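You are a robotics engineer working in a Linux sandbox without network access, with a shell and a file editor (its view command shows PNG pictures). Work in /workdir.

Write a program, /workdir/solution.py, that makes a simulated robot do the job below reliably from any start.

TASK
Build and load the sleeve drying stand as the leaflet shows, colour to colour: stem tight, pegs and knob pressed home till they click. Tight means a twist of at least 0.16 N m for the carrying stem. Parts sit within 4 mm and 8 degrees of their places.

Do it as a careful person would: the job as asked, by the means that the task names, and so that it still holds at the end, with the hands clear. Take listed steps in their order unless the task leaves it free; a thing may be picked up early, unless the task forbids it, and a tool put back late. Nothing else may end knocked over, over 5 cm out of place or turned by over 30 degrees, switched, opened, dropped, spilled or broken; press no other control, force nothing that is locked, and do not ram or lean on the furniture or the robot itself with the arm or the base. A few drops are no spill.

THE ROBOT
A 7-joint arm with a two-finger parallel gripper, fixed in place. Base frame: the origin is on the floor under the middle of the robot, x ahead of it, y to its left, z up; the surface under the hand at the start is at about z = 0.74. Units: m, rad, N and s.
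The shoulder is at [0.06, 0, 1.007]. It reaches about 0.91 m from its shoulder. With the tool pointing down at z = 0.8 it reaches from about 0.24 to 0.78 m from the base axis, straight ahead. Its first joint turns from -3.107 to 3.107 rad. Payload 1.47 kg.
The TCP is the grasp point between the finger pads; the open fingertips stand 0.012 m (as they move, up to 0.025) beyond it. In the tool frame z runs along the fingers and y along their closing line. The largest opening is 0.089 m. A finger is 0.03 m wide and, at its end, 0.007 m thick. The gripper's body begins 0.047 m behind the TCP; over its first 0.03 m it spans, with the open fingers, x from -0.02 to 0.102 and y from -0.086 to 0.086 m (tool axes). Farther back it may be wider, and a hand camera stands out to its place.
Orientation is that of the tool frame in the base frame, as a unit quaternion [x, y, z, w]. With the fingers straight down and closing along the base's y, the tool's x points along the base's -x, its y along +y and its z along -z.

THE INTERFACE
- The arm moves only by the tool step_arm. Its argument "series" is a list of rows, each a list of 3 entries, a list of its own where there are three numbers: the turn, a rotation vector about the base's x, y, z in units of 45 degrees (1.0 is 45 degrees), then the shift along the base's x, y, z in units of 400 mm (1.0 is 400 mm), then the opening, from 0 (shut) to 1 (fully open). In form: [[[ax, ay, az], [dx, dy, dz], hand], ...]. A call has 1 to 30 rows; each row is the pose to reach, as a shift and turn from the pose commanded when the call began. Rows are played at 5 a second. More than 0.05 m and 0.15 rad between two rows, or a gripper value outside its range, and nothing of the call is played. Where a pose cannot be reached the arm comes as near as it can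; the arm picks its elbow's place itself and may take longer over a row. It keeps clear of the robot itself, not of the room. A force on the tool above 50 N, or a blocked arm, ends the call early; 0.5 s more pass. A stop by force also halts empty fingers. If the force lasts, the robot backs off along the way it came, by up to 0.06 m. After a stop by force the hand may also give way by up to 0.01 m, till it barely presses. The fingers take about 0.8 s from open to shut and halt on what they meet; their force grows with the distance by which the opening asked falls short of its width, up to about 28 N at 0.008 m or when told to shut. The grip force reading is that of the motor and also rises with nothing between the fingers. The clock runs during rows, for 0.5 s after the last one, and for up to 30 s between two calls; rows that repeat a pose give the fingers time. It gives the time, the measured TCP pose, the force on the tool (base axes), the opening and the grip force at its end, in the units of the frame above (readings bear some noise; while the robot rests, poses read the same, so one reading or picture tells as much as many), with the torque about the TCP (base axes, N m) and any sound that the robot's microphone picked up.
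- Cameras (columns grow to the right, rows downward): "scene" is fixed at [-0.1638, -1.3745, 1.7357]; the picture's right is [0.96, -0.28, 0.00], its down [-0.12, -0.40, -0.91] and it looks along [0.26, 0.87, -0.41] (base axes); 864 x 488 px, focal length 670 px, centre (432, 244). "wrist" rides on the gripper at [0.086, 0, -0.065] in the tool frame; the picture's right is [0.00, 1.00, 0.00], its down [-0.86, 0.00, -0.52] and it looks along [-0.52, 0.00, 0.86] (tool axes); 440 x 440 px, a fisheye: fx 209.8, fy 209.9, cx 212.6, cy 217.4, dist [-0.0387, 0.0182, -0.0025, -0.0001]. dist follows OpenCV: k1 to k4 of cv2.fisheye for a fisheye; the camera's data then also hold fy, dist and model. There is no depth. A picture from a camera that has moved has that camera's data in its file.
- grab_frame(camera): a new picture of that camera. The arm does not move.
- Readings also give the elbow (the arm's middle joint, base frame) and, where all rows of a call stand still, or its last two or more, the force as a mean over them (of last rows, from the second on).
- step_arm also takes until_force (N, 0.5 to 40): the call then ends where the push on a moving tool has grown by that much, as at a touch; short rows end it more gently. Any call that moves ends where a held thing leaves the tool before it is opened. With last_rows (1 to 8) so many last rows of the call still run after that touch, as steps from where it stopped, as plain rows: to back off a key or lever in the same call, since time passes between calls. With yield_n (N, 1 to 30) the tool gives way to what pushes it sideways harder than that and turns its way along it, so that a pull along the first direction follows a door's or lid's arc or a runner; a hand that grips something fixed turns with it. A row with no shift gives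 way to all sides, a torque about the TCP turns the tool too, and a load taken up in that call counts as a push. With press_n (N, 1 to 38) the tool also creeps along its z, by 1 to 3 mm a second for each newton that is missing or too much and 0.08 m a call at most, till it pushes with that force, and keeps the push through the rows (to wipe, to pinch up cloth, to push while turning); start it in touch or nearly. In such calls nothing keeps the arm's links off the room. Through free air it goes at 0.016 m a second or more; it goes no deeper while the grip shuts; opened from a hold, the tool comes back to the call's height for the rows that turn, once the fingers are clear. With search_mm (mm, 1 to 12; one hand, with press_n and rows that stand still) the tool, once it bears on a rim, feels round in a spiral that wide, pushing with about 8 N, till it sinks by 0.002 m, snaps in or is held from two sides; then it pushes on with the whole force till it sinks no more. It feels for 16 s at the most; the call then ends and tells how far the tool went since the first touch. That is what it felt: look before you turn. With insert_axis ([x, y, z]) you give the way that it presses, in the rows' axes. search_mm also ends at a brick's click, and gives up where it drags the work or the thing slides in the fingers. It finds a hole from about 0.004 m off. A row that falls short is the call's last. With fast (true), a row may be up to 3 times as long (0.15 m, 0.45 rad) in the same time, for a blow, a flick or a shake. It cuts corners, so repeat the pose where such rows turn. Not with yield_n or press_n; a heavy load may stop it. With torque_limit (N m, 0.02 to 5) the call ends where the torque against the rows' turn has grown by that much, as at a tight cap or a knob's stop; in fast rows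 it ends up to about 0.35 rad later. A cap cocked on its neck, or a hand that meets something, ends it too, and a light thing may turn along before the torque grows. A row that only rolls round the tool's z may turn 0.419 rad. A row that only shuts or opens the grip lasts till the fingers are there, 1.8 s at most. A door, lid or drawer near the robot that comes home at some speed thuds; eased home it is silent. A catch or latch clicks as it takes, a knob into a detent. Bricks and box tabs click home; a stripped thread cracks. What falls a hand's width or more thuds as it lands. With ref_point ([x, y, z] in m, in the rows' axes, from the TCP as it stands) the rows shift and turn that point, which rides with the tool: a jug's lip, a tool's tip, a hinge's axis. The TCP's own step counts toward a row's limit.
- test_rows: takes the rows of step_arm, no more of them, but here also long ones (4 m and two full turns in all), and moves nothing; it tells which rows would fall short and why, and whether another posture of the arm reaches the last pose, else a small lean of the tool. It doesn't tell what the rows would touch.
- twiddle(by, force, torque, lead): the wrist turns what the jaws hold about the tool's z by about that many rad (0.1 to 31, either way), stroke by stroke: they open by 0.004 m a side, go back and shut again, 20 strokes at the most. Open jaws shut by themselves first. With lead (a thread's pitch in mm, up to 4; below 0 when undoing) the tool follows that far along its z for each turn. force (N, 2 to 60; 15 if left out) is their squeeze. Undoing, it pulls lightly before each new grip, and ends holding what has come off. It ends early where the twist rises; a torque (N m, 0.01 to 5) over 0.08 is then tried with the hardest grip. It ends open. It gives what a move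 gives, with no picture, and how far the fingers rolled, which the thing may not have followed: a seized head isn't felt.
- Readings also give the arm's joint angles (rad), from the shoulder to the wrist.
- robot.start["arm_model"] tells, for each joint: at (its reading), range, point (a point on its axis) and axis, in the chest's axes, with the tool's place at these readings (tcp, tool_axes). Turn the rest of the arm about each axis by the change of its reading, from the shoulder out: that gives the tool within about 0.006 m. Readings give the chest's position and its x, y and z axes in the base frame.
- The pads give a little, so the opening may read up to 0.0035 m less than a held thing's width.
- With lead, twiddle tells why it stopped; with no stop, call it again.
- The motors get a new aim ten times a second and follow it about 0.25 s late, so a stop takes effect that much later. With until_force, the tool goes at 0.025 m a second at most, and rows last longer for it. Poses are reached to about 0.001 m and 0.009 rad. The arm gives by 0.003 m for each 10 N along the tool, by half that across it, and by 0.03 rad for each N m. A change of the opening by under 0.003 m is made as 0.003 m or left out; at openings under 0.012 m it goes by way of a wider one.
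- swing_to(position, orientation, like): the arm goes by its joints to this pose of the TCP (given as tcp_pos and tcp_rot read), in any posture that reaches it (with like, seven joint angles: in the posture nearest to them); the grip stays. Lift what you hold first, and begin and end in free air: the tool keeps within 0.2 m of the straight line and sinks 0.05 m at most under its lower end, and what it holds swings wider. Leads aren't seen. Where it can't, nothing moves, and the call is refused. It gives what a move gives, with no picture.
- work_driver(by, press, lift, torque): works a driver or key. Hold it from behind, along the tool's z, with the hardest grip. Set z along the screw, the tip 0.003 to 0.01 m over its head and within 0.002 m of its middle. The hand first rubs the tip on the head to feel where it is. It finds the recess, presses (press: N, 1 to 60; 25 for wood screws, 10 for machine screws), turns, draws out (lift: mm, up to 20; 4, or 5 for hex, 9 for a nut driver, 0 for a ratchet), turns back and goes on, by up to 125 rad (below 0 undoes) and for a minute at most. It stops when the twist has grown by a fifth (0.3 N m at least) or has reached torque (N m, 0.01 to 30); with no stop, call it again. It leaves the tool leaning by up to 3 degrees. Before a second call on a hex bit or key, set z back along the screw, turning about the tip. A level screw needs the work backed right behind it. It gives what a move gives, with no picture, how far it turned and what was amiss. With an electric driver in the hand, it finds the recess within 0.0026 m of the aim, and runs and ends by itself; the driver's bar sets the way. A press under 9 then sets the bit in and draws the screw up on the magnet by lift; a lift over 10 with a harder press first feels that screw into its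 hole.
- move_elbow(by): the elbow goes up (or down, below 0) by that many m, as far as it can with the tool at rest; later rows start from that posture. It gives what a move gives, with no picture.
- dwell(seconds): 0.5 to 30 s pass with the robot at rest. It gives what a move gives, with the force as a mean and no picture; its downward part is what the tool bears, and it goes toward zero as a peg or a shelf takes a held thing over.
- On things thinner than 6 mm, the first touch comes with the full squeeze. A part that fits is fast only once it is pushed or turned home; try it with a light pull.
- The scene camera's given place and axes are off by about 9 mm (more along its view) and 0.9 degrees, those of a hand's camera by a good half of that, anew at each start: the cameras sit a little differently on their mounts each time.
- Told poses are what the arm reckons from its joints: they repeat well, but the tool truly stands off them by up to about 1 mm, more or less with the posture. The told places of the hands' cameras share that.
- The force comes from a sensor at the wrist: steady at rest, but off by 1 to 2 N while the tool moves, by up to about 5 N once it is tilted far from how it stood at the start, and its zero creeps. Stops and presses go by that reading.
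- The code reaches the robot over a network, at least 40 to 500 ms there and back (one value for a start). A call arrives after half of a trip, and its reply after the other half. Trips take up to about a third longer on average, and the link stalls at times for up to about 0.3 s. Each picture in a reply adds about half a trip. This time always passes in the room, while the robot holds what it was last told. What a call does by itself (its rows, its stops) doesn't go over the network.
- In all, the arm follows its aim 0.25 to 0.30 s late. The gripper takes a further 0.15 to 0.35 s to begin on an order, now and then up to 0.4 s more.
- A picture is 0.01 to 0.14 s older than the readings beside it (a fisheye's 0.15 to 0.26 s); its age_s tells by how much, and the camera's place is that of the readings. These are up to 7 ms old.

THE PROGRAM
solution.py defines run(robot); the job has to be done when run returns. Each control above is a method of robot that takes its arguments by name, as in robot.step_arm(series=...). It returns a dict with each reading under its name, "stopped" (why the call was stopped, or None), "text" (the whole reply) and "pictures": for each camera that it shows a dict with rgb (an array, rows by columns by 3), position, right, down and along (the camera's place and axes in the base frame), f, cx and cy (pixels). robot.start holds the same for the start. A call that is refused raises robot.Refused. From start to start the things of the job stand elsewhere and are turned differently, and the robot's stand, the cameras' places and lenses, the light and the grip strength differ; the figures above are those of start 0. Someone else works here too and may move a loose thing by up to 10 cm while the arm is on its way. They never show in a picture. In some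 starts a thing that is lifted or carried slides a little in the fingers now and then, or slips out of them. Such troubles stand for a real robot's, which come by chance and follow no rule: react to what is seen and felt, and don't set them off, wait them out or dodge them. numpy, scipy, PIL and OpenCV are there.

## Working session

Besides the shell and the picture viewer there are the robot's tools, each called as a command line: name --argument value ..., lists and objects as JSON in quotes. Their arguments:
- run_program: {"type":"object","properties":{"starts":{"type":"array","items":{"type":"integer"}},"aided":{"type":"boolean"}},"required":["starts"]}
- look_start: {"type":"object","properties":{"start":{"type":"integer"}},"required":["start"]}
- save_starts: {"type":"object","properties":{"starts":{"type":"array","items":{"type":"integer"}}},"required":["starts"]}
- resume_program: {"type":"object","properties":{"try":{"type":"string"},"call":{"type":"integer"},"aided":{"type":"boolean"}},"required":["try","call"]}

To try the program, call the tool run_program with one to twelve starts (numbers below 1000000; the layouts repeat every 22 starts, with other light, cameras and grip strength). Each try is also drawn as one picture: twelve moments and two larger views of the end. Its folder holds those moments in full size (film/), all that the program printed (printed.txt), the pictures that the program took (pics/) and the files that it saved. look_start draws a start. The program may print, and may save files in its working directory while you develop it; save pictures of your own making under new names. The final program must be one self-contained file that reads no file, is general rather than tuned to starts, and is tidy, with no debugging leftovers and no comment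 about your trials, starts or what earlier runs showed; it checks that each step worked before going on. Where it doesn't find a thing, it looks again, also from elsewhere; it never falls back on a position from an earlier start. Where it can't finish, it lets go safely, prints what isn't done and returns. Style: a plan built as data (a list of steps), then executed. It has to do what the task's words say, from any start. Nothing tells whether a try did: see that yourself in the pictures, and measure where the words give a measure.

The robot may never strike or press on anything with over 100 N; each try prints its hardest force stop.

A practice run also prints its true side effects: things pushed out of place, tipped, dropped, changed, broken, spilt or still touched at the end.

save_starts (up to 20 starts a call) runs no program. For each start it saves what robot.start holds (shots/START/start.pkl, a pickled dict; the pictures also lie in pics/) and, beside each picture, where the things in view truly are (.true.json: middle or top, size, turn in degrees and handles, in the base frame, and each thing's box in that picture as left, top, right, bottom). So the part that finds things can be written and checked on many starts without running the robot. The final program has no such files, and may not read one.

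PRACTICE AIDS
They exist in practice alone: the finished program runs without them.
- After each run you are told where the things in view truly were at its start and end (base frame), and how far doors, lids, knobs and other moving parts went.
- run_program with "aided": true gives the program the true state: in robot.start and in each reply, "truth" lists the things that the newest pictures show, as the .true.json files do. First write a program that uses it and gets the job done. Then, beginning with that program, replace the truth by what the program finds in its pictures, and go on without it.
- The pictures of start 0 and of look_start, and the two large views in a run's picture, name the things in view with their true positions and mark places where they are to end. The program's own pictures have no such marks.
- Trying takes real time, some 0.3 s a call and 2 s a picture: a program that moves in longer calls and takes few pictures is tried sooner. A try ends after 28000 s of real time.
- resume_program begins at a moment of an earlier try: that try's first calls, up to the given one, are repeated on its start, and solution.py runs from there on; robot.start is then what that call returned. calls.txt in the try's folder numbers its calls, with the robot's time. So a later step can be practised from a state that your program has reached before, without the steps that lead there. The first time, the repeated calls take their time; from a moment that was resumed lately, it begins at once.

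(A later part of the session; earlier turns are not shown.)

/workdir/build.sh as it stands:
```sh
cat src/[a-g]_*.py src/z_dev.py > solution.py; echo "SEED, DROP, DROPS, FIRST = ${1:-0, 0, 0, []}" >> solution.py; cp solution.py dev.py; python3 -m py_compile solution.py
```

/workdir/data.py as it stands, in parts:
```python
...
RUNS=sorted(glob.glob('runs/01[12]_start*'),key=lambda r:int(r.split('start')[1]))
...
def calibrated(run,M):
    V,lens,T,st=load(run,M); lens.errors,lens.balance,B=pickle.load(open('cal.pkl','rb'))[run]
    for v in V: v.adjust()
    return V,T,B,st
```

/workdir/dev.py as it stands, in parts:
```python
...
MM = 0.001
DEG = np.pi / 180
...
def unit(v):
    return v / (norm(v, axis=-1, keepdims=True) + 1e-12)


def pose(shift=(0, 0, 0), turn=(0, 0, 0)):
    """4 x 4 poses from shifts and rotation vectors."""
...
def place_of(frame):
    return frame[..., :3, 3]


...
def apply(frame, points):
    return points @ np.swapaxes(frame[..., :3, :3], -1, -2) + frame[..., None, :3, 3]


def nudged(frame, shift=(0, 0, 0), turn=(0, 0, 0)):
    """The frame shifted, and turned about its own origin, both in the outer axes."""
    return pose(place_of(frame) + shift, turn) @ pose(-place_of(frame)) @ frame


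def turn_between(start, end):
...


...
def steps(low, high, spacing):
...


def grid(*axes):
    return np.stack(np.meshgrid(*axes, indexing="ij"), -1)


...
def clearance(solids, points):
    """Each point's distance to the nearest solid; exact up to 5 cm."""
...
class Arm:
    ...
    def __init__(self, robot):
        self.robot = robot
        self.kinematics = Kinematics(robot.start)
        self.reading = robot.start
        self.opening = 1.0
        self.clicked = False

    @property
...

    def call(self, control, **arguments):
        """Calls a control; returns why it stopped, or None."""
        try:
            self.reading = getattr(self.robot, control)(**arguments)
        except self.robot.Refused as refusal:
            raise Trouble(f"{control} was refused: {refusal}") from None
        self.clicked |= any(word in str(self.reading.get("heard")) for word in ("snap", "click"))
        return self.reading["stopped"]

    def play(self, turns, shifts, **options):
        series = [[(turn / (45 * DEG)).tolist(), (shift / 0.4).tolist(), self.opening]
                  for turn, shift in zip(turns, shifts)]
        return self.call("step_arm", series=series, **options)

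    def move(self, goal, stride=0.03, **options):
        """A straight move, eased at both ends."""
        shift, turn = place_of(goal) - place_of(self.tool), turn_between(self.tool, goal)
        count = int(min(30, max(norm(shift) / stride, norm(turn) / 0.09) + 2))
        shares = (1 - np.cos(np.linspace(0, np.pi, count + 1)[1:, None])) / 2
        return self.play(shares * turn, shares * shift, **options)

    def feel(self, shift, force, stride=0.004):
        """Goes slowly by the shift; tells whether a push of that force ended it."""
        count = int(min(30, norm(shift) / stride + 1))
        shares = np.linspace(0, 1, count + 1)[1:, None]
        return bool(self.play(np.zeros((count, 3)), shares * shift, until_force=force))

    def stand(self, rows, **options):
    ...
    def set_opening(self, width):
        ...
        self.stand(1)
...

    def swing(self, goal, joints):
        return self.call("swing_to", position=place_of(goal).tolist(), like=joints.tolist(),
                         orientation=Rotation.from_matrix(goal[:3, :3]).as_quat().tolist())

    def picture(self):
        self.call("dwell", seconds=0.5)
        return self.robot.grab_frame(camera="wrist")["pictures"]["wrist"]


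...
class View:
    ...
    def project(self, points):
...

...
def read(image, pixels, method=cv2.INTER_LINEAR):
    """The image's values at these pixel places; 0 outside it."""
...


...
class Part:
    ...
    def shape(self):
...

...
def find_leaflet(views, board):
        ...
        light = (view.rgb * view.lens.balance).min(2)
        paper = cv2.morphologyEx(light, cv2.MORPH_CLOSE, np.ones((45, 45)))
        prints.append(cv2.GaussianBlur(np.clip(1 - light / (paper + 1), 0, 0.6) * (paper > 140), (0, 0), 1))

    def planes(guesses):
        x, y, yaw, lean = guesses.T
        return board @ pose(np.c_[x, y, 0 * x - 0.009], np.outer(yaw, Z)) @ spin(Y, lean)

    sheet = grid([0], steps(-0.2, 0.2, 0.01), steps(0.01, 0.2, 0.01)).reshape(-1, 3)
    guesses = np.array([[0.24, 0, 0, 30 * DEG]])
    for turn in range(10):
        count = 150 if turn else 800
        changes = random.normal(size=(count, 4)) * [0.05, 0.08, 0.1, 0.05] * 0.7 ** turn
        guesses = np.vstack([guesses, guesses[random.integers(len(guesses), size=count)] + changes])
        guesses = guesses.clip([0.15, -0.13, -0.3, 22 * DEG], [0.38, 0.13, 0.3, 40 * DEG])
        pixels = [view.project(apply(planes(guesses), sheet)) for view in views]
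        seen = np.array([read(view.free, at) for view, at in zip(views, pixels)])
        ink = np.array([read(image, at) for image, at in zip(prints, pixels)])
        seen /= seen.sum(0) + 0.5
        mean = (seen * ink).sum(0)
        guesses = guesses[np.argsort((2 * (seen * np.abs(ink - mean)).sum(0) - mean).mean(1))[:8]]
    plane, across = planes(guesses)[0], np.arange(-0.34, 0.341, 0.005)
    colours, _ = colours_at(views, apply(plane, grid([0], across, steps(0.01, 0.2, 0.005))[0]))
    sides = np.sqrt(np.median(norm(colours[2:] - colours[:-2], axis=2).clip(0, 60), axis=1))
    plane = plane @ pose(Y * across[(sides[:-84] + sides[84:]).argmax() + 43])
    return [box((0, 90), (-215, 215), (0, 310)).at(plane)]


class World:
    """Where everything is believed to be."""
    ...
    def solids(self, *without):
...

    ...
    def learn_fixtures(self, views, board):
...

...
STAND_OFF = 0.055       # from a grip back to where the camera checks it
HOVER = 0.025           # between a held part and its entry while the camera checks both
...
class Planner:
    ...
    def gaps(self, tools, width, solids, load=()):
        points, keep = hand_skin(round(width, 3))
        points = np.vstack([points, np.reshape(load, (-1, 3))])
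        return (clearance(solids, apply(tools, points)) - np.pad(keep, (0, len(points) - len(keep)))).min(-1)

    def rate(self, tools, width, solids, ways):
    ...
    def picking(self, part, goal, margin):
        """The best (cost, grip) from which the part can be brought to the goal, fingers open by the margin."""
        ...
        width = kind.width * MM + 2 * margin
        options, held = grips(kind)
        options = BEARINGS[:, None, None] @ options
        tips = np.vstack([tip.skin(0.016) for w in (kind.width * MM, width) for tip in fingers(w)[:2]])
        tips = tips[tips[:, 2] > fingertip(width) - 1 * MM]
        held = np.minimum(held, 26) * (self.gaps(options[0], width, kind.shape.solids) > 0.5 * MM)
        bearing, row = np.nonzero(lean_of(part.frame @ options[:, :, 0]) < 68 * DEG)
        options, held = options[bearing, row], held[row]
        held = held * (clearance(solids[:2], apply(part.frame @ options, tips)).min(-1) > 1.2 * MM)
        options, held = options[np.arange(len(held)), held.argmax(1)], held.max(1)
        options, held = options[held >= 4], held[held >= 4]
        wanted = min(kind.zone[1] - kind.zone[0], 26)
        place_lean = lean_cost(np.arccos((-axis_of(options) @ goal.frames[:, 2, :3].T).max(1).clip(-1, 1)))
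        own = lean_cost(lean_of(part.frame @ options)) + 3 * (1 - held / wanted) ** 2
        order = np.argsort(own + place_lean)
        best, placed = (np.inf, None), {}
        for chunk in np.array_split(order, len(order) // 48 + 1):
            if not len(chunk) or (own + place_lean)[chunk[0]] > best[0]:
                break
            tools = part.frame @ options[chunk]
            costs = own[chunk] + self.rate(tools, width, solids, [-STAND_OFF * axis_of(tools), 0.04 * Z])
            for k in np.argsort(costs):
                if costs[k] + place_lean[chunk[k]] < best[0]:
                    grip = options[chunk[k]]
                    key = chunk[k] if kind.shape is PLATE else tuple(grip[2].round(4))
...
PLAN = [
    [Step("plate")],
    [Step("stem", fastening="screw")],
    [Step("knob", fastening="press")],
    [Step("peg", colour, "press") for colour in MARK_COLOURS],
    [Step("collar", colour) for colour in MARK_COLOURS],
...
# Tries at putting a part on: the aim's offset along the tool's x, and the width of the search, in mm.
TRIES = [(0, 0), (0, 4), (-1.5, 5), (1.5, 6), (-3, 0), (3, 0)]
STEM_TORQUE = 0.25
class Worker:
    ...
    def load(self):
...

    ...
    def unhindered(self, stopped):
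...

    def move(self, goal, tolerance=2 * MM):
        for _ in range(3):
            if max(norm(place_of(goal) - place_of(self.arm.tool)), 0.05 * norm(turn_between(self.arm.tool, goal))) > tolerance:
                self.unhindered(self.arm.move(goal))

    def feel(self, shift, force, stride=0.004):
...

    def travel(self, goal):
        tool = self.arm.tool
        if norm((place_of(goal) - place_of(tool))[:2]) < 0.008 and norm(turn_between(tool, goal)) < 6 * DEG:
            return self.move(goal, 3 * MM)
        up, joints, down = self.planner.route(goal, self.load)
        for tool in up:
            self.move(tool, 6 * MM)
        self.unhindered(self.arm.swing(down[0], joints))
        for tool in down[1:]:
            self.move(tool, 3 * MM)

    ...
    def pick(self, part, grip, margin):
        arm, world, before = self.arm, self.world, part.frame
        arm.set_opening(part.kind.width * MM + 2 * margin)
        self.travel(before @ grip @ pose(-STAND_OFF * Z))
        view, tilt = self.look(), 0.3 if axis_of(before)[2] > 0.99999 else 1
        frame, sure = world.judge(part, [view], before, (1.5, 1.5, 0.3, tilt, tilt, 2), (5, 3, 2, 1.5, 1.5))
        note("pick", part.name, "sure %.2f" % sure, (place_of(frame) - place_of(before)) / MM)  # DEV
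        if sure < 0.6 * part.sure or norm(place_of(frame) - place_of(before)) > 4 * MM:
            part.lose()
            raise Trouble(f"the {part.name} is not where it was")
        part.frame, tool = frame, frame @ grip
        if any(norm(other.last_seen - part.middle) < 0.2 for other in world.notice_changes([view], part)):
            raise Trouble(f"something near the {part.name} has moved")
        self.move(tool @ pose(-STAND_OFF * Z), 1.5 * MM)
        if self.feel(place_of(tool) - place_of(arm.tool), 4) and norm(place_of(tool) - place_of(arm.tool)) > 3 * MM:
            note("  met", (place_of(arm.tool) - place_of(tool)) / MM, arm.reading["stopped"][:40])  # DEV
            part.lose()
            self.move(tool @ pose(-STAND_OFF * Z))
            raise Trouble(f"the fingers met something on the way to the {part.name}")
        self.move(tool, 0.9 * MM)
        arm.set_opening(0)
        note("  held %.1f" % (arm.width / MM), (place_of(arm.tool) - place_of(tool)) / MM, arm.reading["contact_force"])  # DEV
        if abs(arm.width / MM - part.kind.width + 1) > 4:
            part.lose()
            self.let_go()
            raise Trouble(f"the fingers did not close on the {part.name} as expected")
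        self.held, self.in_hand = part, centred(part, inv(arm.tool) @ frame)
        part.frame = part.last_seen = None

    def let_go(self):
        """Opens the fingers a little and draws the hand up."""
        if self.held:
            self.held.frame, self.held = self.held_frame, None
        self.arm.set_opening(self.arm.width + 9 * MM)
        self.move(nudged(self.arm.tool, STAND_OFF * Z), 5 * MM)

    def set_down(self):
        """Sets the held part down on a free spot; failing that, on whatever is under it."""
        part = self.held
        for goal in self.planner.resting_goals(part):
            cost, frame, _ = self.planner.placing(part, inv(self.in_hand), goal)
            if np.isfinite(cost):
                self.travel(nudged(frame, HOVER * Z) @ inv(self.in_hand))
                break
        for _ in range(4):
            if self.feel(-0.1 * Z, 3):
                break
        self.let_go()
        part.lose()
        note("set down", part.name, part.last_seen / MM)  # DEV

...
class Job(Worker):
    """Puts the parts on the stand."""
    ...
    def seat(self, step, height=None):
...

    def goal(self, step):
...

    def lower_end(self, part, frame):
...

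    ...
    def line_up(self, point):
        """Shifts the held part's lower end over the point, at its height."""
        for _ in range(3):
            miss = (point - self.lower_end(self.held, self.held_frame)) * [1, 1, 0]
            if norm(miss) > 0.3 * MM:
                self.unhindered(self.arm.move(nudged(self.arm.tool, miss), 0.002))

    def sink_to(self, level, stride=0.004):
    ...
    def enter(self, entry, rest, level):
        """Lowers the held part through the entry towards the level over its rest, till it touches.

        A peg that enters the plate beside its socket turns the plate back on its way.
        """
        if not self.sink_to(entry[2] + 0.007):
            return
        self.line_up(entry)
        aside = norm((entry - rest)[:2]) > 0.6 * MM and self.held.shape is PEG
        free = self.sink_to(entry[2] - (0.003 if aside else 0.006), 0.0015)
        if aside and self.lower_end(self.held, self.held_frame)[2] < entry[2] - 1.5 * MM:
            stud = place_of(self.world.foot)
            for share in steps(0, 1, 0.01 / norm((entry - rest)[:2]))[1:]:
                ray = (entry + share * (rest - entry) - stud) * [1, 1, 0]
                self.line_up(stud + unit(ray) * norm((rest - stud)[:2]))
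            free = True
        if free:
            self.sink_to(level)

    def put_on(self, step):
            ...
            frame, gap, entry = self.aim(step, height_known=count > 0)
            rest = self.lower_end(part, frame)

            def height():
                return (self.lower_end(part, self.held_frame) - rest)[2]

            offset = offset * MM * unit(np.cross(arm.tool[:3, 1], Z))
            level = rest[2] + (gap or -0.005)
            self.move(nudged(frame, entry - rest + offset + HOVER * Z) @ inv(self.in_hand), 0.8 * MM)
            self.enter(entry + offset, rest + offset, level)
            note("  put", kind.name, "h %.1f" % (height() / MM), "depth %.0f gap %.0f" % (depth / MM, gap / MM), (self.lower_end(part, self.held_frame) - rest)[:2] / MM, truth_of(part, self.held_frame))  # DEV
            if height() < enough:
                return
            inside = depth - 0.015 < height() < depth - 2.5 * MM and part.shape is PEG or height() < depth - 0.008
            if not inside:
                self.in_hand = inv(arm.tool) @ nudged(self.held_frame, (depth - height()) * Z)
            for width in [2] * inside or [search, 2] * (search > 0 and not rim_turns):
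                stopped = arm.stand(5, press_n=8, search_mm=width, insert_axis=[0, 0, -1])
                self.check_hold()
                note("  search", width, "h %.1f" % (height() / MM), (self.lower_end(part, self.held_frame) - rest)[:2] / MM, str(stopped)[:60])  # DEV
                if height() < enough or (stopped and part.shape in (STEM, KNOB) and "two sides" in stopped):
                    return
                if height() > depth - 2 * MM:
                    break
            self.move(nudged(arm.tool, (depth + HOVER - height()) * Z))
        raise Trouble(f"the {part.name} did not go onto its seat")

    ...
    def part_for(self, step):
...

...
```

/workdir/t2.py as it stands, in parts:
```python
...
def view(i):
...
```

```bash
cd /workdir; cat > ed.py <<'E'
def sub(path,*pairs):
    path='src/'+path; s=open(path).read()
    for a,b in zip(pairs[::2],pairs[1::2]):
        assert s.count(a)==1,(s.count(a),a)
        s=s.replace(a,b)
    open(path,'w').write(s)
E
python3 - <<'E'
from ed import sub
sub('b_arm.py',
"""        self.reading = robot.start
        self.opening = 1.0
""","""        self.reading = robot.start
        self.aim = self.tool    # the pose last commanded; rows count from it
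        self.opening = 1.0
""",
"""    def call(self, control, **arguments):
        \"\"\"Calls a control; returns why it stopped, or None.\"\"\"
""","""    def expect(self, aim):
        near = norm(place_of(aim) - place_of(self.tool)) < 2.5 * MM and norm(turn_between(aim, self.tool)) < 1.5 * DEG
        self.aim = aim if near else self.tool

    def call(self, control, aim=None, **arguments):
        \"\"\"Calls a control that ends at the aim, if that is known; returns why it stopped, or None.\"\"\"
""",
"""        return self.reading["stopped"]
""","""        self.expect(self.tool if aim is None or self.reading["stopped"] else aim)
        return self.reading["stopped"]
""",
"""        return self.call("step_arm", series=series, **options)

    def move(self, goal, stride=0.03, **options):
        \"\"\"A straight move, eased at both ends.\"\"\"
        shift, turn = place_of(goal) - place_of(self.tool), turn_between(self.tool, goal)
""","""        return self.call("step_arm", nudged(self.aim, shifts[-1], turns[-1]), series=series, **options)

    def move(self, goal, stride=0.03):
        \"\"\"A straight move, eased at both ends.\"\"\"
        shift, turn = place_of(goal) - place_of(self.aim), turn_between(self.aim, goal)
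""",
"shares * shift, **options)","shares * shift)",
"""        shares = np.linspace(0, 1, count + 1)[1:, None]
        return bool(self.play(np.zeros((count, 3)), shares * shift, until_force=force))
""","""        start, shares = self.aim, np.linspace(0, 1, count + 1)[1:, None]
        stopped = self.play(np.zeros((count, 3)), shares * shift, until_force=force)
        if "row's line" in str(stopped):
            self.expect(nudged(start, unit(shift) * (unit(shift) @ (place_of(self.tool) - place_of(start)))))
        return bool(stopped)
""",
"""self.call("swing_to", position""","""self.call("swing_to", goal, position""",
"""self.call("dwell", seconds=0.5)""","""self.call("dwell", self.aim, seconds=0.5)""")
sub('f_plan.py',
"""        return (clearance(solids, apply(tools, points)) - np.pad(keep, (0, len(points) - len(keep)))).min(-1)
""","""        keep, flat = np.pad(keep, (0, len(points) - len(keep))), tools.reshape(-1, 4, 4)
        gaps = [(clearance(solids, apply(chunk, points)) - keep).min(-1) for chunk in batches(flat, 24)]
        return np.concatenate(gaps).reshape(tools.shape[:-2])
""",
"""        held = held * (clearance(solids[:2], apply(part.frame @ options, tips)).min(-1) > 1.2 * MM)
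""","""        held = held * np.vstack([clearance(solids[:2], apply(part.frame @ chunk, tips)).min(-1) > 1.2 * MM
                                 for chunk in batches(options, 100)])
""",
"for chunk in np.array_split(order, len(order) // 48 + 1):","for chunk in batches(order, 48):")
sub('a_geometry.py',
"""def grid(*axes):""","""def batches(rows, size):
    return np.array_split(rows, len(rows) // size + 1)


def grid(*axes):""")
sub('e_world.py',
"""    sheet = grid([0], steps(-0.2, 0.2, 0.01), steps(0.01, 0.2, 0.01)).reshape(-1, 3)
    guesses =""","""    def discord(guesses):
        sheets = apply(planes(guesses), grid([0], steps(-0.2, 0.2, 0.01), steps(0.01, 0.2, 0.01)).reshape(-1, 3))
        pixels = [view.project(sheets) for view in views]
        seen = np.array([read(view.free, at) for view, at in zip(views, pixels)])
        ink = np.array([read(image, at) for image, at in zip(prints, pixels)])
        seen /= seen.sum(0) + 0.5
        mean = (seen * ink).sum(0)
        return (2 * (seen * np.abs(ink - mean)).sum(0) - mean).mean(1)

    guesses =""",
"""        pixels = [view.project(apply(planes(guesses), sheet)) for view in views]
        seen = np.array([read(view.free, at) for view, at in zip(views, pixels)])
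        ink = np.array([read(image, at) for image, at in zip(prints, pixels)])
        seen /= seen.sum(0) + 0.5
        mean = (seen * ink).sum(0)
        guesses = guesses[np.argsort((2 * (seen * np.abs(ink - mean)).sum(0) - mean).mean(1))[:8]]
""","""        guesses = guesses[np.argsort(np.concatenate([discord(some) for some in batches(guesses, 80)]))[:8]]
""")
sub('g_job.py',
"""    def move(self, goal, tolerance=2 * MM):
        for _ in range(3):
            if max(norm(place_of(goal) - place_of(self.arm.tool)), 0.05 * norm(turn_between(self.arm.tool, goal))) > tolerance:
""","""    def move(self, goal, tolerance=0.2 * MM):
        for _ in range(2):
            aim = self.arm.aim
            if max(norm(place_of(goal) - place_of(aim)), 0.05 * norm(turn_between(aim, goal))) > tolerance:
""",
"return self.move(goal, 3 * MM)","return self.move(goal)",
"self.move(tool, 3 * MM)","self.move(tool, 1 * MM)",
"""        self.move(tool @ pose(-STAND_OFF * Z), 1.5 * MM)
        if self.feel(place_of(tool) - place_of(arm.tool), 4) and""","""        self.move(tool @ pose(-STAND_OFF * Z), 1 * MM)
        if self.feel(place_of(tool) - place_of(arm.aim), 4) and""",
"""        self.move(tool, 0.9 * MM)
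        arm.set_opening(0)""","""        arm.set_opening(0)""",
"""        \"\"\"Shifts the held part's lower end over the point, at its height.\"\"\"
        for _ in range(3):
            miss = (point - self.lower_end(self.held, self.held_frame)) * [1, 1, 0]
            if norm(miss) > 0.3 * MM:
                self.unhindered(self.arm.move(nudged(self.arm.tool, miss), 0.002))
""","""        \"\"\"Shifts the held part's lower end over the point, at its height.\"\"\"
        miss = (point - self.lower_end(self.held, self.arm.aim @ self.in_hand)) * [1, 1, 0]
        if norm(miss) > 0.2 * MM:
            self.unhindered(self.arm.move(nudged(self.arm.aim, miss), 0.002))
""",
"""        self.line_up(entry)
        aside =""","""        aside =""",
"""@ inv(self.in_hand), 0.8 * MM)""","""@ inv(self.in_hand))""",
"""            for width in [2] * inside or [search, 2] * (search > 0 and not rim_turns):
""","""            for width in [2] if inside else [search, 2] if search and not rim_turns else []:
""",
"TRIES = [(0, 0), (0, 4),","TRIES = [(0, 3), (0, 4),",
"""            self.feel(place_of(tool) - place_of(arm.tool), 4)
        self.held, part.frame""","""            self.feel(place_of(tool) - place_of(arm.aim), 4)
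        self.held, part.frame""",
"self.move(nudged(self.arm.tool, STAND_OFF * Z), 5 * MM)","self.move(nudged(self.arm.aim, STAND_OFF * Z), 5 * MM)",
"self.move(nudged(arm.tool, (depth + HOVER - height()) * Z))","self.move(nudged(arm.aim, (depth + HOVER - height()) * Z))")
E
sh build.sh; cat > t_mem2.py <<'E'
import tracemalloc,pickle,time
import dev as M
from dev import *
from data import *
r=RUNS[0]; V,T,B,st=calibrated(r,M); W=World(); V=V[1:]; tracemalloc.start()
def pk(n): print(n,round(tracemalloc.get_traced_memory()[1]/1e6)); tracemalloc.reset_peak()
W.learn_fixtures(V,B); pk('fix')
class R: start=st; Refused=Exception
J=Job(R); W=J.world=J.planner.world=pickle.load(open('v/world_0.pkl','rb'))
for step in sum(PLAN,[])[::2]:
    t=time.time(); p=J.part_for(step); print(J.planner.picking(p,J.goal(step),6*MM)[0],round(time.time()-t,1),end=' '); pk(str(step)); p.frame=J.seat(step); p.mounted=True
E
python3 t_mem2.py
```

```text
fix 23
0.5937557383806851 0.2 plate 4
0.15382245851059112 0.4 knob 4
0.21381405566659278 1.4 peg at the green mark 28
0.22387657337670927 1.2 peg at the blue mark 28
3.160881658648896 0.9 collar at the green mark 4
2.451824719554586 5.7 collar at the blue mark 4
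0.16439929149319252 2.0 sleeve at the green mark 20
4.566339317199457 3.5 sleeve at the blue mark 20
```

```bash
cd /workdir; (for i in $(seq 1 150); do free -m | awk '/Mem/{print $3}'; sleep 10; done > v/mem.txt 2>&1 &)
```

```text
(no output)
```

run_program --starts '[13,16,19,0,3,4,6,11,15,20]' --aided true

```text
start 13: the program ran to its end; ended at 852 s after 443 calls; force stops 0; side effects: none; picture: runs/018_start13/film.png
truly, at the start (base frame, m): drain plate middle [0.555, 0.34, 0.759], turned -90.0 degrees; pink drip collar middle [0.329, 0.063, 0.754], turned -2.0 degrees; pink washed sleeve middle [0.339, -0.17, 0.799], turned 121.0 degrees; blue drip collar middle [0.293, 0.353, 0.751], turned 90.0 degrees; blue washed sleeve middle [0.523, -0.136, 0.8], turned 92.0 degrees; yellow drip collar middle [0.609, 0.214, 0.754], turned 87.0 degrees; yellow washed sleeve middle [0.434, -0.258, 0.799], turned -109.0 degrees; green drip collar middle [0.426, 0.467, 0.754], turned 64.0 degrees; green washed sleeve middle [0.638, 0.068, 0.799], turned -75.0 degrees; carrying stem middle [0.585, -0.27, 0.807], turned -90.0 degrees; red knob middle [0.366, -0.033, 0.764], turned 12.0 degrees; drying peg middle [0.445, 0.415, 0.806], turned -90.0 degrees; drying peg middle [0.445, 0.357, 0.806], turned -90.0 degrees; drying peg middle [0.445, 0.299, 0.806], turned -90.0 degrees; drying peg middle [0.445, 0.241, 0.806], turned -90.0 degrees; green touch-up pot middle [0.697, 0.34, 0.775], turned -90.0 degrees
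truly, at the end (base frame, m): drain plate middle [0.5, 0.071, 0.781], turned -90.0 degrees; pink drip collar middle [0.463, 0.128, 0.781], turned -47.0 degrees; pink washed sleeve middle [0.465, 0.128, 0.836], turned -179.0 degrees; blue drip collar middle [0.463, 0.013, 0.781], turned -17.0 degrees; blue washed sleeve middle [0.465, 0.013, 0.836], turned -151.0 degrees; yellow washed sleeve middle [0.536, 0.128, 0.836], turned -64.0 degrees; green drip collar middle [0.536, 0.012, 0.781], turned -64.0 degrees; green washed sleeve middle [0.536, 0.012, 0.836], turned -75.0 degrees; carrying stem middle [0.5, 0.07, 0.846], turned -39.0 degrees; red knob middle [0.5, 0.07, 0.907], turned 58.0 degrees; drying peg middle [0.464, 0.012, 0.815], turned -135.0 degrees; drying stand foot middle [0.5, 0.07, 0.776], turned -90.0 degrees; drying stand work board middle [0.47, 0.07, 0.754], turned -90.0 degrees; drying stand leaflet middle [0.787, 0.04, 0.873], turned -91.0 degrees; green touch-up pot middle [0.697, 0.34, 0.775], turned -90.0 degrees
The stand is built and loaded.

start 16: the program ran to its end; ended at 594 s after 287 calls; force stops 0; side effects: none; picture: runs/018_start16/film.png
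truly, at the start (base frame, m): drain plate middle [0.478, 0.456, 0.759], turned -89.0 degrees; pink drip collar middle [0.559, 0.288, 0.754], turned -85.0 degrees; pink washed sleeve middle [0.276, -0.054, 0.799], turned 168.0 degrees; blue drip collar middle [0.323, 0.601, 0.754], turned -87.0 degrees; blue washed sleeve middle [0.275, 0.001, 0.768], turned -66.0 degrees; yellow drip collar middle [0.324, 0.094, 0.754], turned -65.0 degrees; yellow washed sleeve middle [0.587, -0.204, 0.79], turned 47.0 degrees; green drip collar middle [0.512, 0.602, 0.754], turned -16.0 degrees; green washed sleeve middle [0.408, 0.024, 0.799], turned 149.0 degrees; carrying stem middle [0.535, -0.12, 0.807], turned -90.0 degrees; red knob middle [0.297, 0.36, 0.764], turned 158.0 degrees; drying peg middle [0.395, 0.565, 0.806], turned -90.0 degrees; drying peg middle [0.395, 0.507, 0.806], turned -90.0 degrees; drying peg middle [0.395, 0.449, 0.806], turned -90.0 degrees; drying peg middle [0.395, 0.391, 0.806], turned -90.0 degrees; drying stand foot middle [0.45, 0.22, 0.776], turned -90.0 degrees
truly, at the end (base frame, m): drain plate middle [0.45, 0.221, 0.781], turned -90.0 degrees; pink drip collar middle [0.414, 0.278, 0.781], turned -69.0 degrees; pink washed sleeve middle [0.276, -0.054, 0.799], turned 168.0 degrees; blue drip collar middle [0.415, 0.162, 0.781], turned -95.0 degrees; blue washed sleeve middle [0.275, 0.001, 0.768], turned -66.0 degrees; yellow drip collar middle [0.486, 0.278, 0.781], turned -80.0 degrees; yellow washed sleeve middle [0.587, -0.204, 0.79], turned 47.0 degrees; green washed sleeve middle [0.408, 0.024, 0.799], turned 149.0 degrees; carrying stem middle [0.45, 0.22, 0.846], turned -70.0 degrees; red knob middle [0.45, 0.22, 0.907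], turned 143.0 degrees; drying peg middle [0.414, 0.162, 0.815], turned 120.0 degrees; drying peg middle [0.414, 0.278, 0.815], turned -30.0 degrees; drying peg middle [0.486, 0.162, 0.815], turned -180.0 degrees; drying peg middle [0.486, 0.278, 0.815], turned -105.0 degrees; drying stand foot middle [0.45, 0.22, 0.776], turned -90.0 degrees; drying stand work board middle [0.42, 0.22, 0.754], turned -90.0 degrees
Not done: collar at the green mark, sleeve at the yellow mark, sleeve at the green mark, sleeve at the pink mark, sleeve at the blue mark

start 19: the program ran to its end; ended at 1276 s after 754 calls; force stops 0; side effects: none; picture: runs/018_start19/film.png
truly, at the start (base frame, m): drain plate middle [0.612, 0.586, 0.759], turned 176.0 degrees; pink drip collar middle [0.41, 0.327, 0.754], turned 132.0 degrees; pink washed sleeve middle [0.491, -0.101, 0.799], turned 1.0 degrees; blue drip collar middle [0.435, 0.523, 0.754], turned 11.0 degrees; blue washed sleeve middle [0.744, 0.26, 0.783], turned -28.0 degrees; yellow drip collar middle [0.576, 0.383, 0.754], turned -78.0 degrees; yellow washed sleeve middle [0.531, -0.159, 0.799], turned -17.0 degrees; green drip collar middle [0.372, 0.545, 0.754], turned -179.0 degrees; green washed sleeve middle [0.648, 0.054, 0.799], turned -93.0 degrees; carrying stem middle [0.635, -0.12, 0.807], turned -90.0 degrees; red knob middle [0.38, 0.092, 0.764], turned -98.0 degrees; drying peg middle [0.495, 0.565, 0.806], turned -90.0 degrees; drying peg middle [0.495, 0.507, 0.806], turned -90.0 degrees; drying peg middle [0.495, 0.449, 0.806], turned -90.0 degrees; drying peg middle [0.495, 0.391, 0.806], turned -90.0 degrees; drying stand foot middle [0.55, 0.22, 0.776], turned -90.0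 degrees
truly, at the end (base frame, m): drain plate middle [0.548, 0.219, 0.781], turned 96.0 degrees; pink drip collar middle [0.41, 0.327, 0.754], turned 132.0 degrees; pink washed sleeve middle [0.491, -0.101, 0.799], turned 1.0 degrees; blue drip collar middle [0.435, 0.523, 0.754], turned 11.0 degrees; blue washed sleeve middle [0.744, 0.26, 0.783], turned -28.0 degrees; yellow drip collar middle [0.576, 0.383, 0.754], turned -78.0 degrees; yellow washed sleeve middle [0.531, -0.159, 0.799], turned -17.0 degrees; green drip collar middle [0.372, 0.545, 0.754], turned -179.0 degrees; green washed sleeve middle [0.648, 0.054, 0.799], turned -93.0 degrees; carrying stem middle [0.635, -0.12, 0.807], turned -90.0 degrees; red knob middle [0.38, 0.092, 0.764], turned -98.0 degrees; drying peg middle [0.495, 0.565, 0.806], turned -90.0 degrees; drying peg middle [0.495, 0.507, 0.806], turned -90.0 degrees; drying peg middle [0.495, 0.449, 0.806], turned -90.0 degrees; drying peg middle [0.495, 0.391, 0.806], turned -90.0 degrees; green touch-up pot middle [0.747, 0.49, 0.775], turned -90.0 degrees
Not done: plate, stem, knob, peg at the yellow mark, peg at the green mark, peg at the pink mark, peg at the blue mark, collar at the yellow mark, col

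start 0: the program ran to its end; ended at 889 s after 448 calls; force stops 0; side effects: none; picture: runs/018_start0/film.png
truly, at the start (base frame, m): drain plate middle [0.655, 0.39, 0.759], turned -90.0 degrees; pink drip collar middle [0.475, 0.242, 0.754], turned -15.0 degrees; pink washed sleeve middle [0.501, -0.207, 0.8], turned 60.0 degrees; blue drip collar middle [0.388, 0.489, 0.75], turned -112.0 degrees; blue washed sleeve middle [0.791, 0.008, 0.786], turned -15.0 degrees; yellow drip collar middle [0.418, 0.053, 0.754], turned -24.0 degrees; yellow washed sleeve middle [0.407, -0.221, 0.799], turned -104.0 degrees; green drip collar middle [0.43, 0.358, 0.754], turned -136.0 degrees; green washed sleeve middle [0.704, -0.054, 0.799], turned -122.0 degrees; carrying stem middle [0.685, -0.22, 0.807], turned -90.0 degrees; red knob middle [0.485, 0.01, 0.764], turned 144.0 degrees; drying peg middle [0.545, 0.465, 0.806], turned -90.0 degrees; drying peg middle [0.545, 0.407, 0.806], turned -90.0 degrees; drying peg middle [0.545, 0.349, 0.806], turned -90.0 degrees; drying peg middle [0.545, 0.291, 0.806], turned -90.0 degrees; drying stand work board middle [0.57, 0.12, 0.754], turned -90.0 degrees
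truly, at the end (base frame, m): drain plate middle [0.601, 0.119, 0.781], turned -90.0 degrees; pink drip collar middle [0.564, 0.176, 0.781], turned 159.0 degrees; pink washed sleeve middle [0.565, 0.175, 0.836], turned 140.0 degrees; blue drip collar middle [0.563, 0.061, 0.781], turned 155.0 degrees; blue washed sleeve middle [0.562, 0.061, 0.836], turned -7.0 degrees; yellow washed sleeve middle [0.637, 0.176, 0.836], turned -75.0 degrees; green drip collar middle [0.636, 0.061, 0.781], turned -3.0 degrees; green washed sleeve middle [0.636, 0.062, 0.836], turned -122.0 degrees; carrying stem middle [0.6, 0.119, 0.846], turned -84.0 degrees; red knob middle [0.6, 0.119, 0.907], turned 129.0 degrees; drying peg middle [0.564, 0.061, 0.815], turned 43.0 degrees; drying stand foot middle [0.6, 0.119, 0.776], turned -90.0 degrees; drying stand work board middle [0.57, 0.12, 0.754], turned -90.0 degrees; drying stand leaflet middle [0.904, 0.105, 0.873], turned -90.0 degrees; green touch-up pot middle [0.797, 0.39, 0.775], turned -90.0 degrees
The stand is built and loaded.

start 3: the program ran to its end; ended at 1013 s after 515 calls; force stops 0; side effects: none; picture: runs/018_start3/film.png
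truly, at the start (base frame, m): drain plate middle [0.555, 0.34, 0.759], turned -90.0 degrees; pink drip collar middle [0.344, 0.232, 0.754], turned -90.0 degrees; pink washed sleeve middle [0.487, -0.284, 0.799], turned -141.0 degrees; blue drip collar middle [0.381, 0.396, 0.754], turned 149.0 degrees; blue washed sleeve middle [0.494, -0.1, 0.799], turned 130.0 degrees; yellow drip collar middle [0.323, 0.097, 0.754], turned 44.0 degrees; yellow washed sleeve middle [0.311, -0.206, 0.799], turned 78.0 degrees; green drip collar middle [0.351, 0.48, 0.751], turned -178.0 degrees; green washed sleeve middle [0.691, -0.037, 0.786], turned -137.0 degrees; carrying stem middle [0.585, -0.27, 0.807], turned -90.0 degrees; red knob middle [0.372, -0.043, 0.764], turned -147.0 degrees; drying peg middle [0.445, 0.415, 0.806], turned -90.0 degrees; drying peg middle [0.445, 0.357, 0.806], turned -90.0 degrees; drying peg middle [0.445, 0.299, 0.806], turned -90.0 degrees; drying peg middle [0.445, 0.241, 0.806], turned -90.0 degrees; drying stand foot middle [0.5, 0.07, 0.776], turned -90.0 degrees
truly, at the end (base frame, m): drain plate middle [0.499, 0.07, 0.781], turned -90.0 degrees; pink drip collar middle [0.463, 0.128, 0.781], turned -38.0 degrees; pink washed sleeve middle [0.465, 0.129, 0.836], turned -66.0 degrees; blue drip collar middle [0.463, 0.012, 0.781], turned -117.0 degrees; blue washed sleeve middle [0.464, 0.013, 0.836], turned -155.0 degrees; yellow drip collar middle [0.536, 0.128, 0.781], turned -180.0 degrees; yellow washed sleeve middle [0.537, 0.127, 0.836], turned 153.0 degrees; green drip collar middle [0.536, 0.012, 0.781], turned 178.0 degrees; green washed sleeve middle [0.537, 0.012, 0.836], turned -36.0 degrees; carrying stem middle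 [0.5, 0.07, 0.846], turned -70.0 degrees; red knob middle [0.5, 0.07, 0.907], turned -103.0 degrees; drying peg middle [0.463, 0.012, 0.815], turned -108.0 degrees; drying stand foot middle [0.5, 0.07, 0.776], turned -90.0 degrees; drying stand work board middle [0.47, 0.07, 0.754], turned -90.0 degrees; drying stand leaflet middle [0.803, -0.003, 0.873], turned -88.0 degrees; green touch-up pot middle [0.697, 0.34, 0.775], turned -90.0 degrees
The stand is built and loaded.

start 4: the program ran to its end; ended at 3209 s after 1735 calls; force stops 0; side effects: none; picture: runs/018_start4/film.png
truly, at the start (base frame, m): drain plate middle [0.677, 0.411, 0.759], turned -84.0 degrees; pink drip collar middle [0.722, 0.208, 0.754], turned -175.0 degrees; pink washed sleeve middle [0.701, -0.306, 0.759], turned 178.0 degrees; blue drip collar middle [0.442, 0.406, 0.754], turned 119.0 degrees; blue washed sleeve middle [0.607, 0.009, 0.799], turned 148.0 degrees; yellow drip collar middle [0.42, 0.225, 0.754], turned -63.0 degrees; yellow washed sleeve middle [0.444, -0.1, 0.799], turned 29.0 degrees; green drip collar middle [0.397, 0.509, 0.753], turned -51.0 degrees; green washed sleeve middle [0.7, -0.009, 0.799], turned -47.0 degrees; carrying stem middle [0.685, -0.17, 0.807], turned -90.0 degrees; red knob middle [0.444, 0.165, 0.764], turned 164.0 degrees; drying peg middle [0.545, 0.515, 0.806], turned -90.0 degrees; drying peg middle [0.545, 0.457, 0.806], turned -90.0 degrees; drying peg middle [0.545, 0.399, 0.806], turned -90.0 degrees; drying peg middle [0.545, 0.341, 0.806], turned -90.0 degrees; drying stand work board middle [0.57, 0.17, 0.754], turned -90.0 degrees
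truly, at the end (base frame, m): drain plate middle [0.596, 0.17, 0.781], turned -90.0 degrees; pink drip collar middle [0.561, 0.229, 0.781], turned -143.0 degrees; pink washed sleeve middle [0.701, -0.306, 0.759], turned 178.0 degrees; blue drip collar middle [0.559, 0.113, 0.781], turned 148.0 degrees; blue washed sleeve middle [0.453, 0.161, 0.799], turned 162.0 degrees; yellow drip collar middle [0.632, 0.228, 0.781], turned -70.0 degrees; yellow washed sleeve middle [0.444, -0.1, 0.799], turned 29.0 degrees; green drip collar middle [0.632, 0.112, 0.781], turned -69.0 degrees; green washed sleeve middle [0.7, -0.009, 0.799], turned -47.0 degrees; carrying stem middle [0.596, 0.17, 0.846], turned -80.0 degrees; red knob middle [0.596, 0.17, 0.907], turned -166.0 degrees; drying peg middle [0.559, 0.113, 0.815], turned -121.0 degrees; drying peg middle [0.561, 0.229, 0.815], turned -166.0 degrees; drying peg middle [0.631, 0.112, 0.815], turned -150.0 degrees; drying peg middle [0.633, 0.228, 0.815], turned -75.0 degrees; drying stand work board middle [0.57, 0.17, 0.754], turned -90.0 degrees
Not done: collar at the yellow mark, collar at the blue mark, sleeve at the yellow mark, sleeve at the green mark, sleeve at the pink mark, sleeve at

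start 6: the program ran to its end; ended at 935 s after 442 calls; force stops 0; side effects: none; picture: runs/018_start6/film.png
truly, at the start (base frame, m): drain plate middle [0.642, 0.481, 0.759], turned -90.0 degrees; pink drip collar middle [0.429, 0.226, 0.754], turned -180.0 degrees; pink washed sleeve middle [0.517, -0.252, 0.759], turned 0.0 degrees; blue drip collar middle [0.385, 0.59, 0.754], turned 78.0 degrees; blue washed sleeve middle [0.595, 0.05, 0.802], turned -90.0 degrees; yellow drip collar middle [0.674, 0.117, 0.754], turned 133.0 degrees; yellow washed sleeve middle [0.58, -0.126, 0.799], turned -37.0 degrees; green drip collar middle [0.45, 0.597, 0.754], turned -123.0 degrees; green washed sleeve middle [0.53, 0.066, 0.799], turned -117.0 degrees; carrying stem middle [0.635, -0.12, 0.807], turned -90.0 degrees; red knob middle [0.385, 0.327, 0.764], turned -5.0 degrees; drying peg middle [0.495, 0.565, 0.806], turned -90.0 degrees; drying peg middle [0.495, 0.507, 0.806], turned -90.0 degrees; drying peg middle [0.495, 0.449, 0.806], turned -90.0 degrees; drying peg middle [0.495, 0.391, 0.806], turned -90.0 degrees
truly, at the end (base frame, m): drain plate middle [0.546, 0.219, 0.781], turned -91.0 degrees; pink drip collar middle [0.512, 0.278, 0.781], turned 30.0 degrees; pink washed sleeve middle [0.517, -0.252, 0.759], turned 0.0 degrees; blue drip collar middle [0.51, 0.162, 0.781], turned 109.0 degrees; blue washed sleeve middle [0.402, 0.13, 0.799], turned -75.0 degrees; yellow drip collar middle [0.583, 0.276, 0.781], turned 132.0 degrees; yellow washed sleeve middle [0.58, -0.126, 0.799], turned -37.0 degrees; green drip collar middle [0.582, 0.16, 0.781], turned -5.0 degrees; green washed sleeve middle [0.402,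 0.352, 0.799], turned -42.0 degrees; carrying stem middle [0.547, 0.219, 0.846], turned -26.0 degrees; red knob middle [0.547, 0.219, 0.907], turned -51.0 degrees; drying peg middle [0.51, 0.162, 0.815], turned -121.0 degrees; drying peg middle [0.512, 0.278, 0.815], turned -151.0 degrees; drying peg middle [0.582, 0.161, 0.815], turned -150.0 degrees; drying peg middle [0.584, 0.277, 0.815], turned -13.0 degrees; drying stand foot middle [0.547, 0.219, 0.776], turned -91.0 degrees
Not done: collar at the green mark, sleeve at the yellow mark, sleeve at the green mark, sleeve at the pink mark, sleeve at the blue mark

start 11: the program ran to its end; ended at 1039 s after 549 calls; force stops 0; side effects: none; picture: runs/018_start11/film.png
truly, at the start (base frame, m): drain plate middle [0.662, 0.45, 0.759], turned 84.0 degrees; pink drip collar middle [0.438, 0.235, 0.754], turned 130.0 degrees; pink washed sleeve middle [0.608, -0.108, 0.799], turned 114.0 degrees; blue drip collar middle [0.496, 0.532, 0.754], turned 115.0 degrees; blue washed sleeve middle [0.404, 0.083, 0.799], turned 1.0 degrees; yellow drip collar middle [0.479, 0.375, 0.754], turned 96.0 degrees; yellow washed sleeve middle [0.732, -0.26, 0.759], turned -175.0 degrees; green drip collar middle [0.396, 0.6, 0.752], turned -151.0 degrees; green washed sleeve middle [0.735, 0.212, 0.799], turned -55.0 degrees; carrying stem middle [0.685, -0.12, 0.807], turned -90.0 degrees; red knob middle [0.42, 0.381, 0.764], turned 35.0 degrees; drying peg middle [0.545, 0.565, 0.806], turned -90.0 degrees; drying peg middle [0.545, 0.507, 0.806], turned -90.0 degrees; drying peg middle [0.545, 0.449, 0.806], turned -90.0 degrees; drying peg middle [0.545, 0.391, 0.806], turned -90.0 degrees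; drying stand work board middle [0.57, 0.22, 0.754], turned -90.0 degrees
truly, at the end (base frame, m): drain plate middle [0.599, 0.219, 0.781], turned 90.0 degrees; pink drip collar middle [0.563, 0.278, 0.781], turned 105.0 degrees; pink washed sleeve middle [0.564, 0.276, 0.836], turned 174.0 degrees; blue drip collar middle [0.563, 0.162, 0.781], turned 123.0 degrees; blue washed sleeve middle [0.564, 0.163, 0.836], turned 121.0 degrees; yellow washed sleeve middle [0.637, 0.276, 0.836], turned -39.0 degrees; green drip collar middle [0.635, 0.16, 0.781], turned -163.0 degrees; green washed sleeve middle [0.635, 0.162, 0.836], turned -70.0 degrees; carrying stem middle [0.599, 0.219, 0.846], turned -23.0 degrees; red knob middle [0.599, 0.219, 0.907], turned -12.0 degrees; drying peg middle [0.563, 0.161, 0.815], turned -76.0 degrees; drying stand foot middle [0.599, 0.219, 0.776], turned -91.0 degrees; drying stand work board middle [0.57, 0.22, 0.754], turned -90.0 degrees; drying stand leaflet middle [0.924, 0.164, 0.873], turned -87.0 degrees; green touch-up pot middle [0.797, 0.49, 0.775], turned -90.0 degrees
The stand is built and loaded.

start 15: the program ran to its end; ended at 713 s after 357 calls; force stops 0; side effects: none; picture: runs/018_start15/film.png
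truly, at the start (base frame, m): drain plate middle [0.654, 0.527, 0.759], turned -64.0 degrees; pink drip collar middle [0.614, 0.333, 0.754], turned 61.0 degrees; pink washed sleeve middle [0.697, -0.038, 0.799], turned 152.0 degrees; blue drip collar middle [0.384, 0.445, 0.75], turned 91.0 degrees; blue washed sleeve middle [0.615, -0.027, 0.8], turned 8.0 degrees; yellow drip collar middle [0.406, 0.241, 0.754], turned 115.0 degrees; yellow washed sleeve middle [0.539, -0.172, 0.799], turned -120.0 degrees; green drip collar middle [0.492, 0.436, 0.754], turned 170.0 degrees; green washed sleeve middle [0.469, -0.015, 0.799], turned -69.0 degrees; carrying stem middle [0.685, -0.17, 0.807], turned -90.0 degrees; red knob middle [0.418, 0.057, 0.764], turned 147.0 degrees; drying peg middle [0.545, 0.515, 0.806], turned -90.0 degrees; drying peg middle [0.545, 0.457, 0.806], turned -90.0 degrees; drying peg middle [0.545, 0.399, 0.806], turned -90.0 degrees; drying peg middle [0.545, 0.341, 0.806], turned -90.0 degrees; drying stand work board middle [0.57, 0.17, 0.754], turned -90.0 degrees
truly, at the end (base frame, m): drain plate middle [0.597, 0.171, 0.781], turned -88.0 degrees; pink drip collar middle [0.559, 0.227, 0.781], turned -61.0 degrees; pink washed sleeve middle [0.697, -0.038, 0.799], turned 152.0 degrees; blue drip collar middle [0.563, 0.111, 0.781], turned 173.0 degrees; blue washed sleeve middle [0.615, -0.027, 0.8], turned 8.0 degrees; yellow drip collar middle [0.631, 0.229, 0.781], turned -9.0 degrees; yellow washed sleeve middle [0.539, -0.172, 0.799], turned -120.0 degrees; green drip collar middle [0.635, 0.114, 0.781], turned -152.0 degrees; green washed sleeve middle [0.469, -0.015, 0.799], turned -69.0 degrees; carrying stem middle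 [0.597, 0.17, 0.846], turned -54.0 degrees; red knob middle [0.597, 0.17, 0.907], turned -165.0 degrees; drying peg middle [0.563, 0.111, 0.815], turned -90.0 degrees; drying peg middle [0.559, 0.227, 0.815], turned 8.0 degrees; drying peg middle [0.635, 0.114, 0.815], turned -163.0 degrees; drying peg middle [0.631, 0.229, 0.815], turned -88.0 degrees; drying stand foot middle [0.597, 0.17, 0.776], turned -88.0 degrees
Not done: collar at the pink mark, sleeve at the yellow mark, sleeve at the green mark, sleeve at the pink mark, sleeve at the blue mark

start 20: the program ran to its end; ended at 868 s after 463 calls; force stops 0; side effects: none; picture: runs/018_start20/film.png
truly, at the start (base frame, m): drain plate middle [0.661, 0.425, 0.759], turned -59.0 degrees; pink drip collar middle [0.431, 0.229, 0.754], turned 178.0 degrees; pink washed sleeve middle [0.619, -0.278, 0.799], turned 126.0 degrees; blue drip collar middle [0.391, 0.496, 0.751], turned 13.0 degrees; blue washed sleeve middle [0.798, -0.013, 0.781], turned -83.0 degrees; yellow drip collar middle [0.431, 0.061, 0.754], turned -158.0 degrees; yellow washed sleeve middle [0.657, -0.11, 0.799], turned 156.0 degrees; green drip collar middle [0.469, 0.53, 0.751], turned 35.0 degrees; green washed sleeve middle [0.411, -0.074, 0.799], turned -1.0 degrees; carrying stem middle [0.685, -0.22, 0.807], turned -90.0 degrees; red knob middle [0.601, 0.262, 0.764], turned -48.0 degrees; drying peg middle [0.545, 0.465, 0.806], turned -90.0 degrees; drying peg middle [0.545, 0.407, 0.806], turned -90.0 degrees; drying peg middle [0.545, 0.349, 0.806], turned -90.0 degrees; drying peg middle [0.545, 0.291, 0.806], turned -90.0 degrees; drying stand work board middle [0.57, 0.12, 0.754],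 turned -90.0 degrees
truly, at the end (base frame, m): drain plate middle [0.6, 0.12, 0.781], turned -90.0 degrees; pink drip collar middle [0.564, 0.178, 0.781], turned -126.0 degrees; pink washed sleeve middle [0.565, 0.177, 0.836], turned 156.0 degrees; blue drip collar middle [0.564, 0.062, 0.781], turned -94.0 degrees; blue washed sleeve middle [0.563, 0.062, 0.836], turned 19.0 degrees; yellow washed sleeve middle [0.637, 0.177, 0.836], turned -159.0 degrees; green drip collar middle [0.636, 0.061, 0.781], turned 40.0 degrees; green washed sleeve middle [0.635, 0.062, 0.836], turned 59.0 degrees; carrying stem middle [0.6, 0.12, 0.846], turned -23.0 degrees; red knob middle [0.6, 0.12, 0.907], turned -45.0 degrees; drying peg middle [0.564, 0.062, 0.815], turned -135.0 degrees; drying stand foot middle [0.6, 0.12, 0.776], turned -90.0 degrees; drying stand work board middle [0.57, 0.12, 0.754], turned -90.0 degrees; drying stand leaflet middle [0.923, 0.08, 0.873], turned -91.0 degrees; green touch-up pot middle [0.797, 0.39, 0.775], turned -90.0 degrees
The stand is built and loaded.
```

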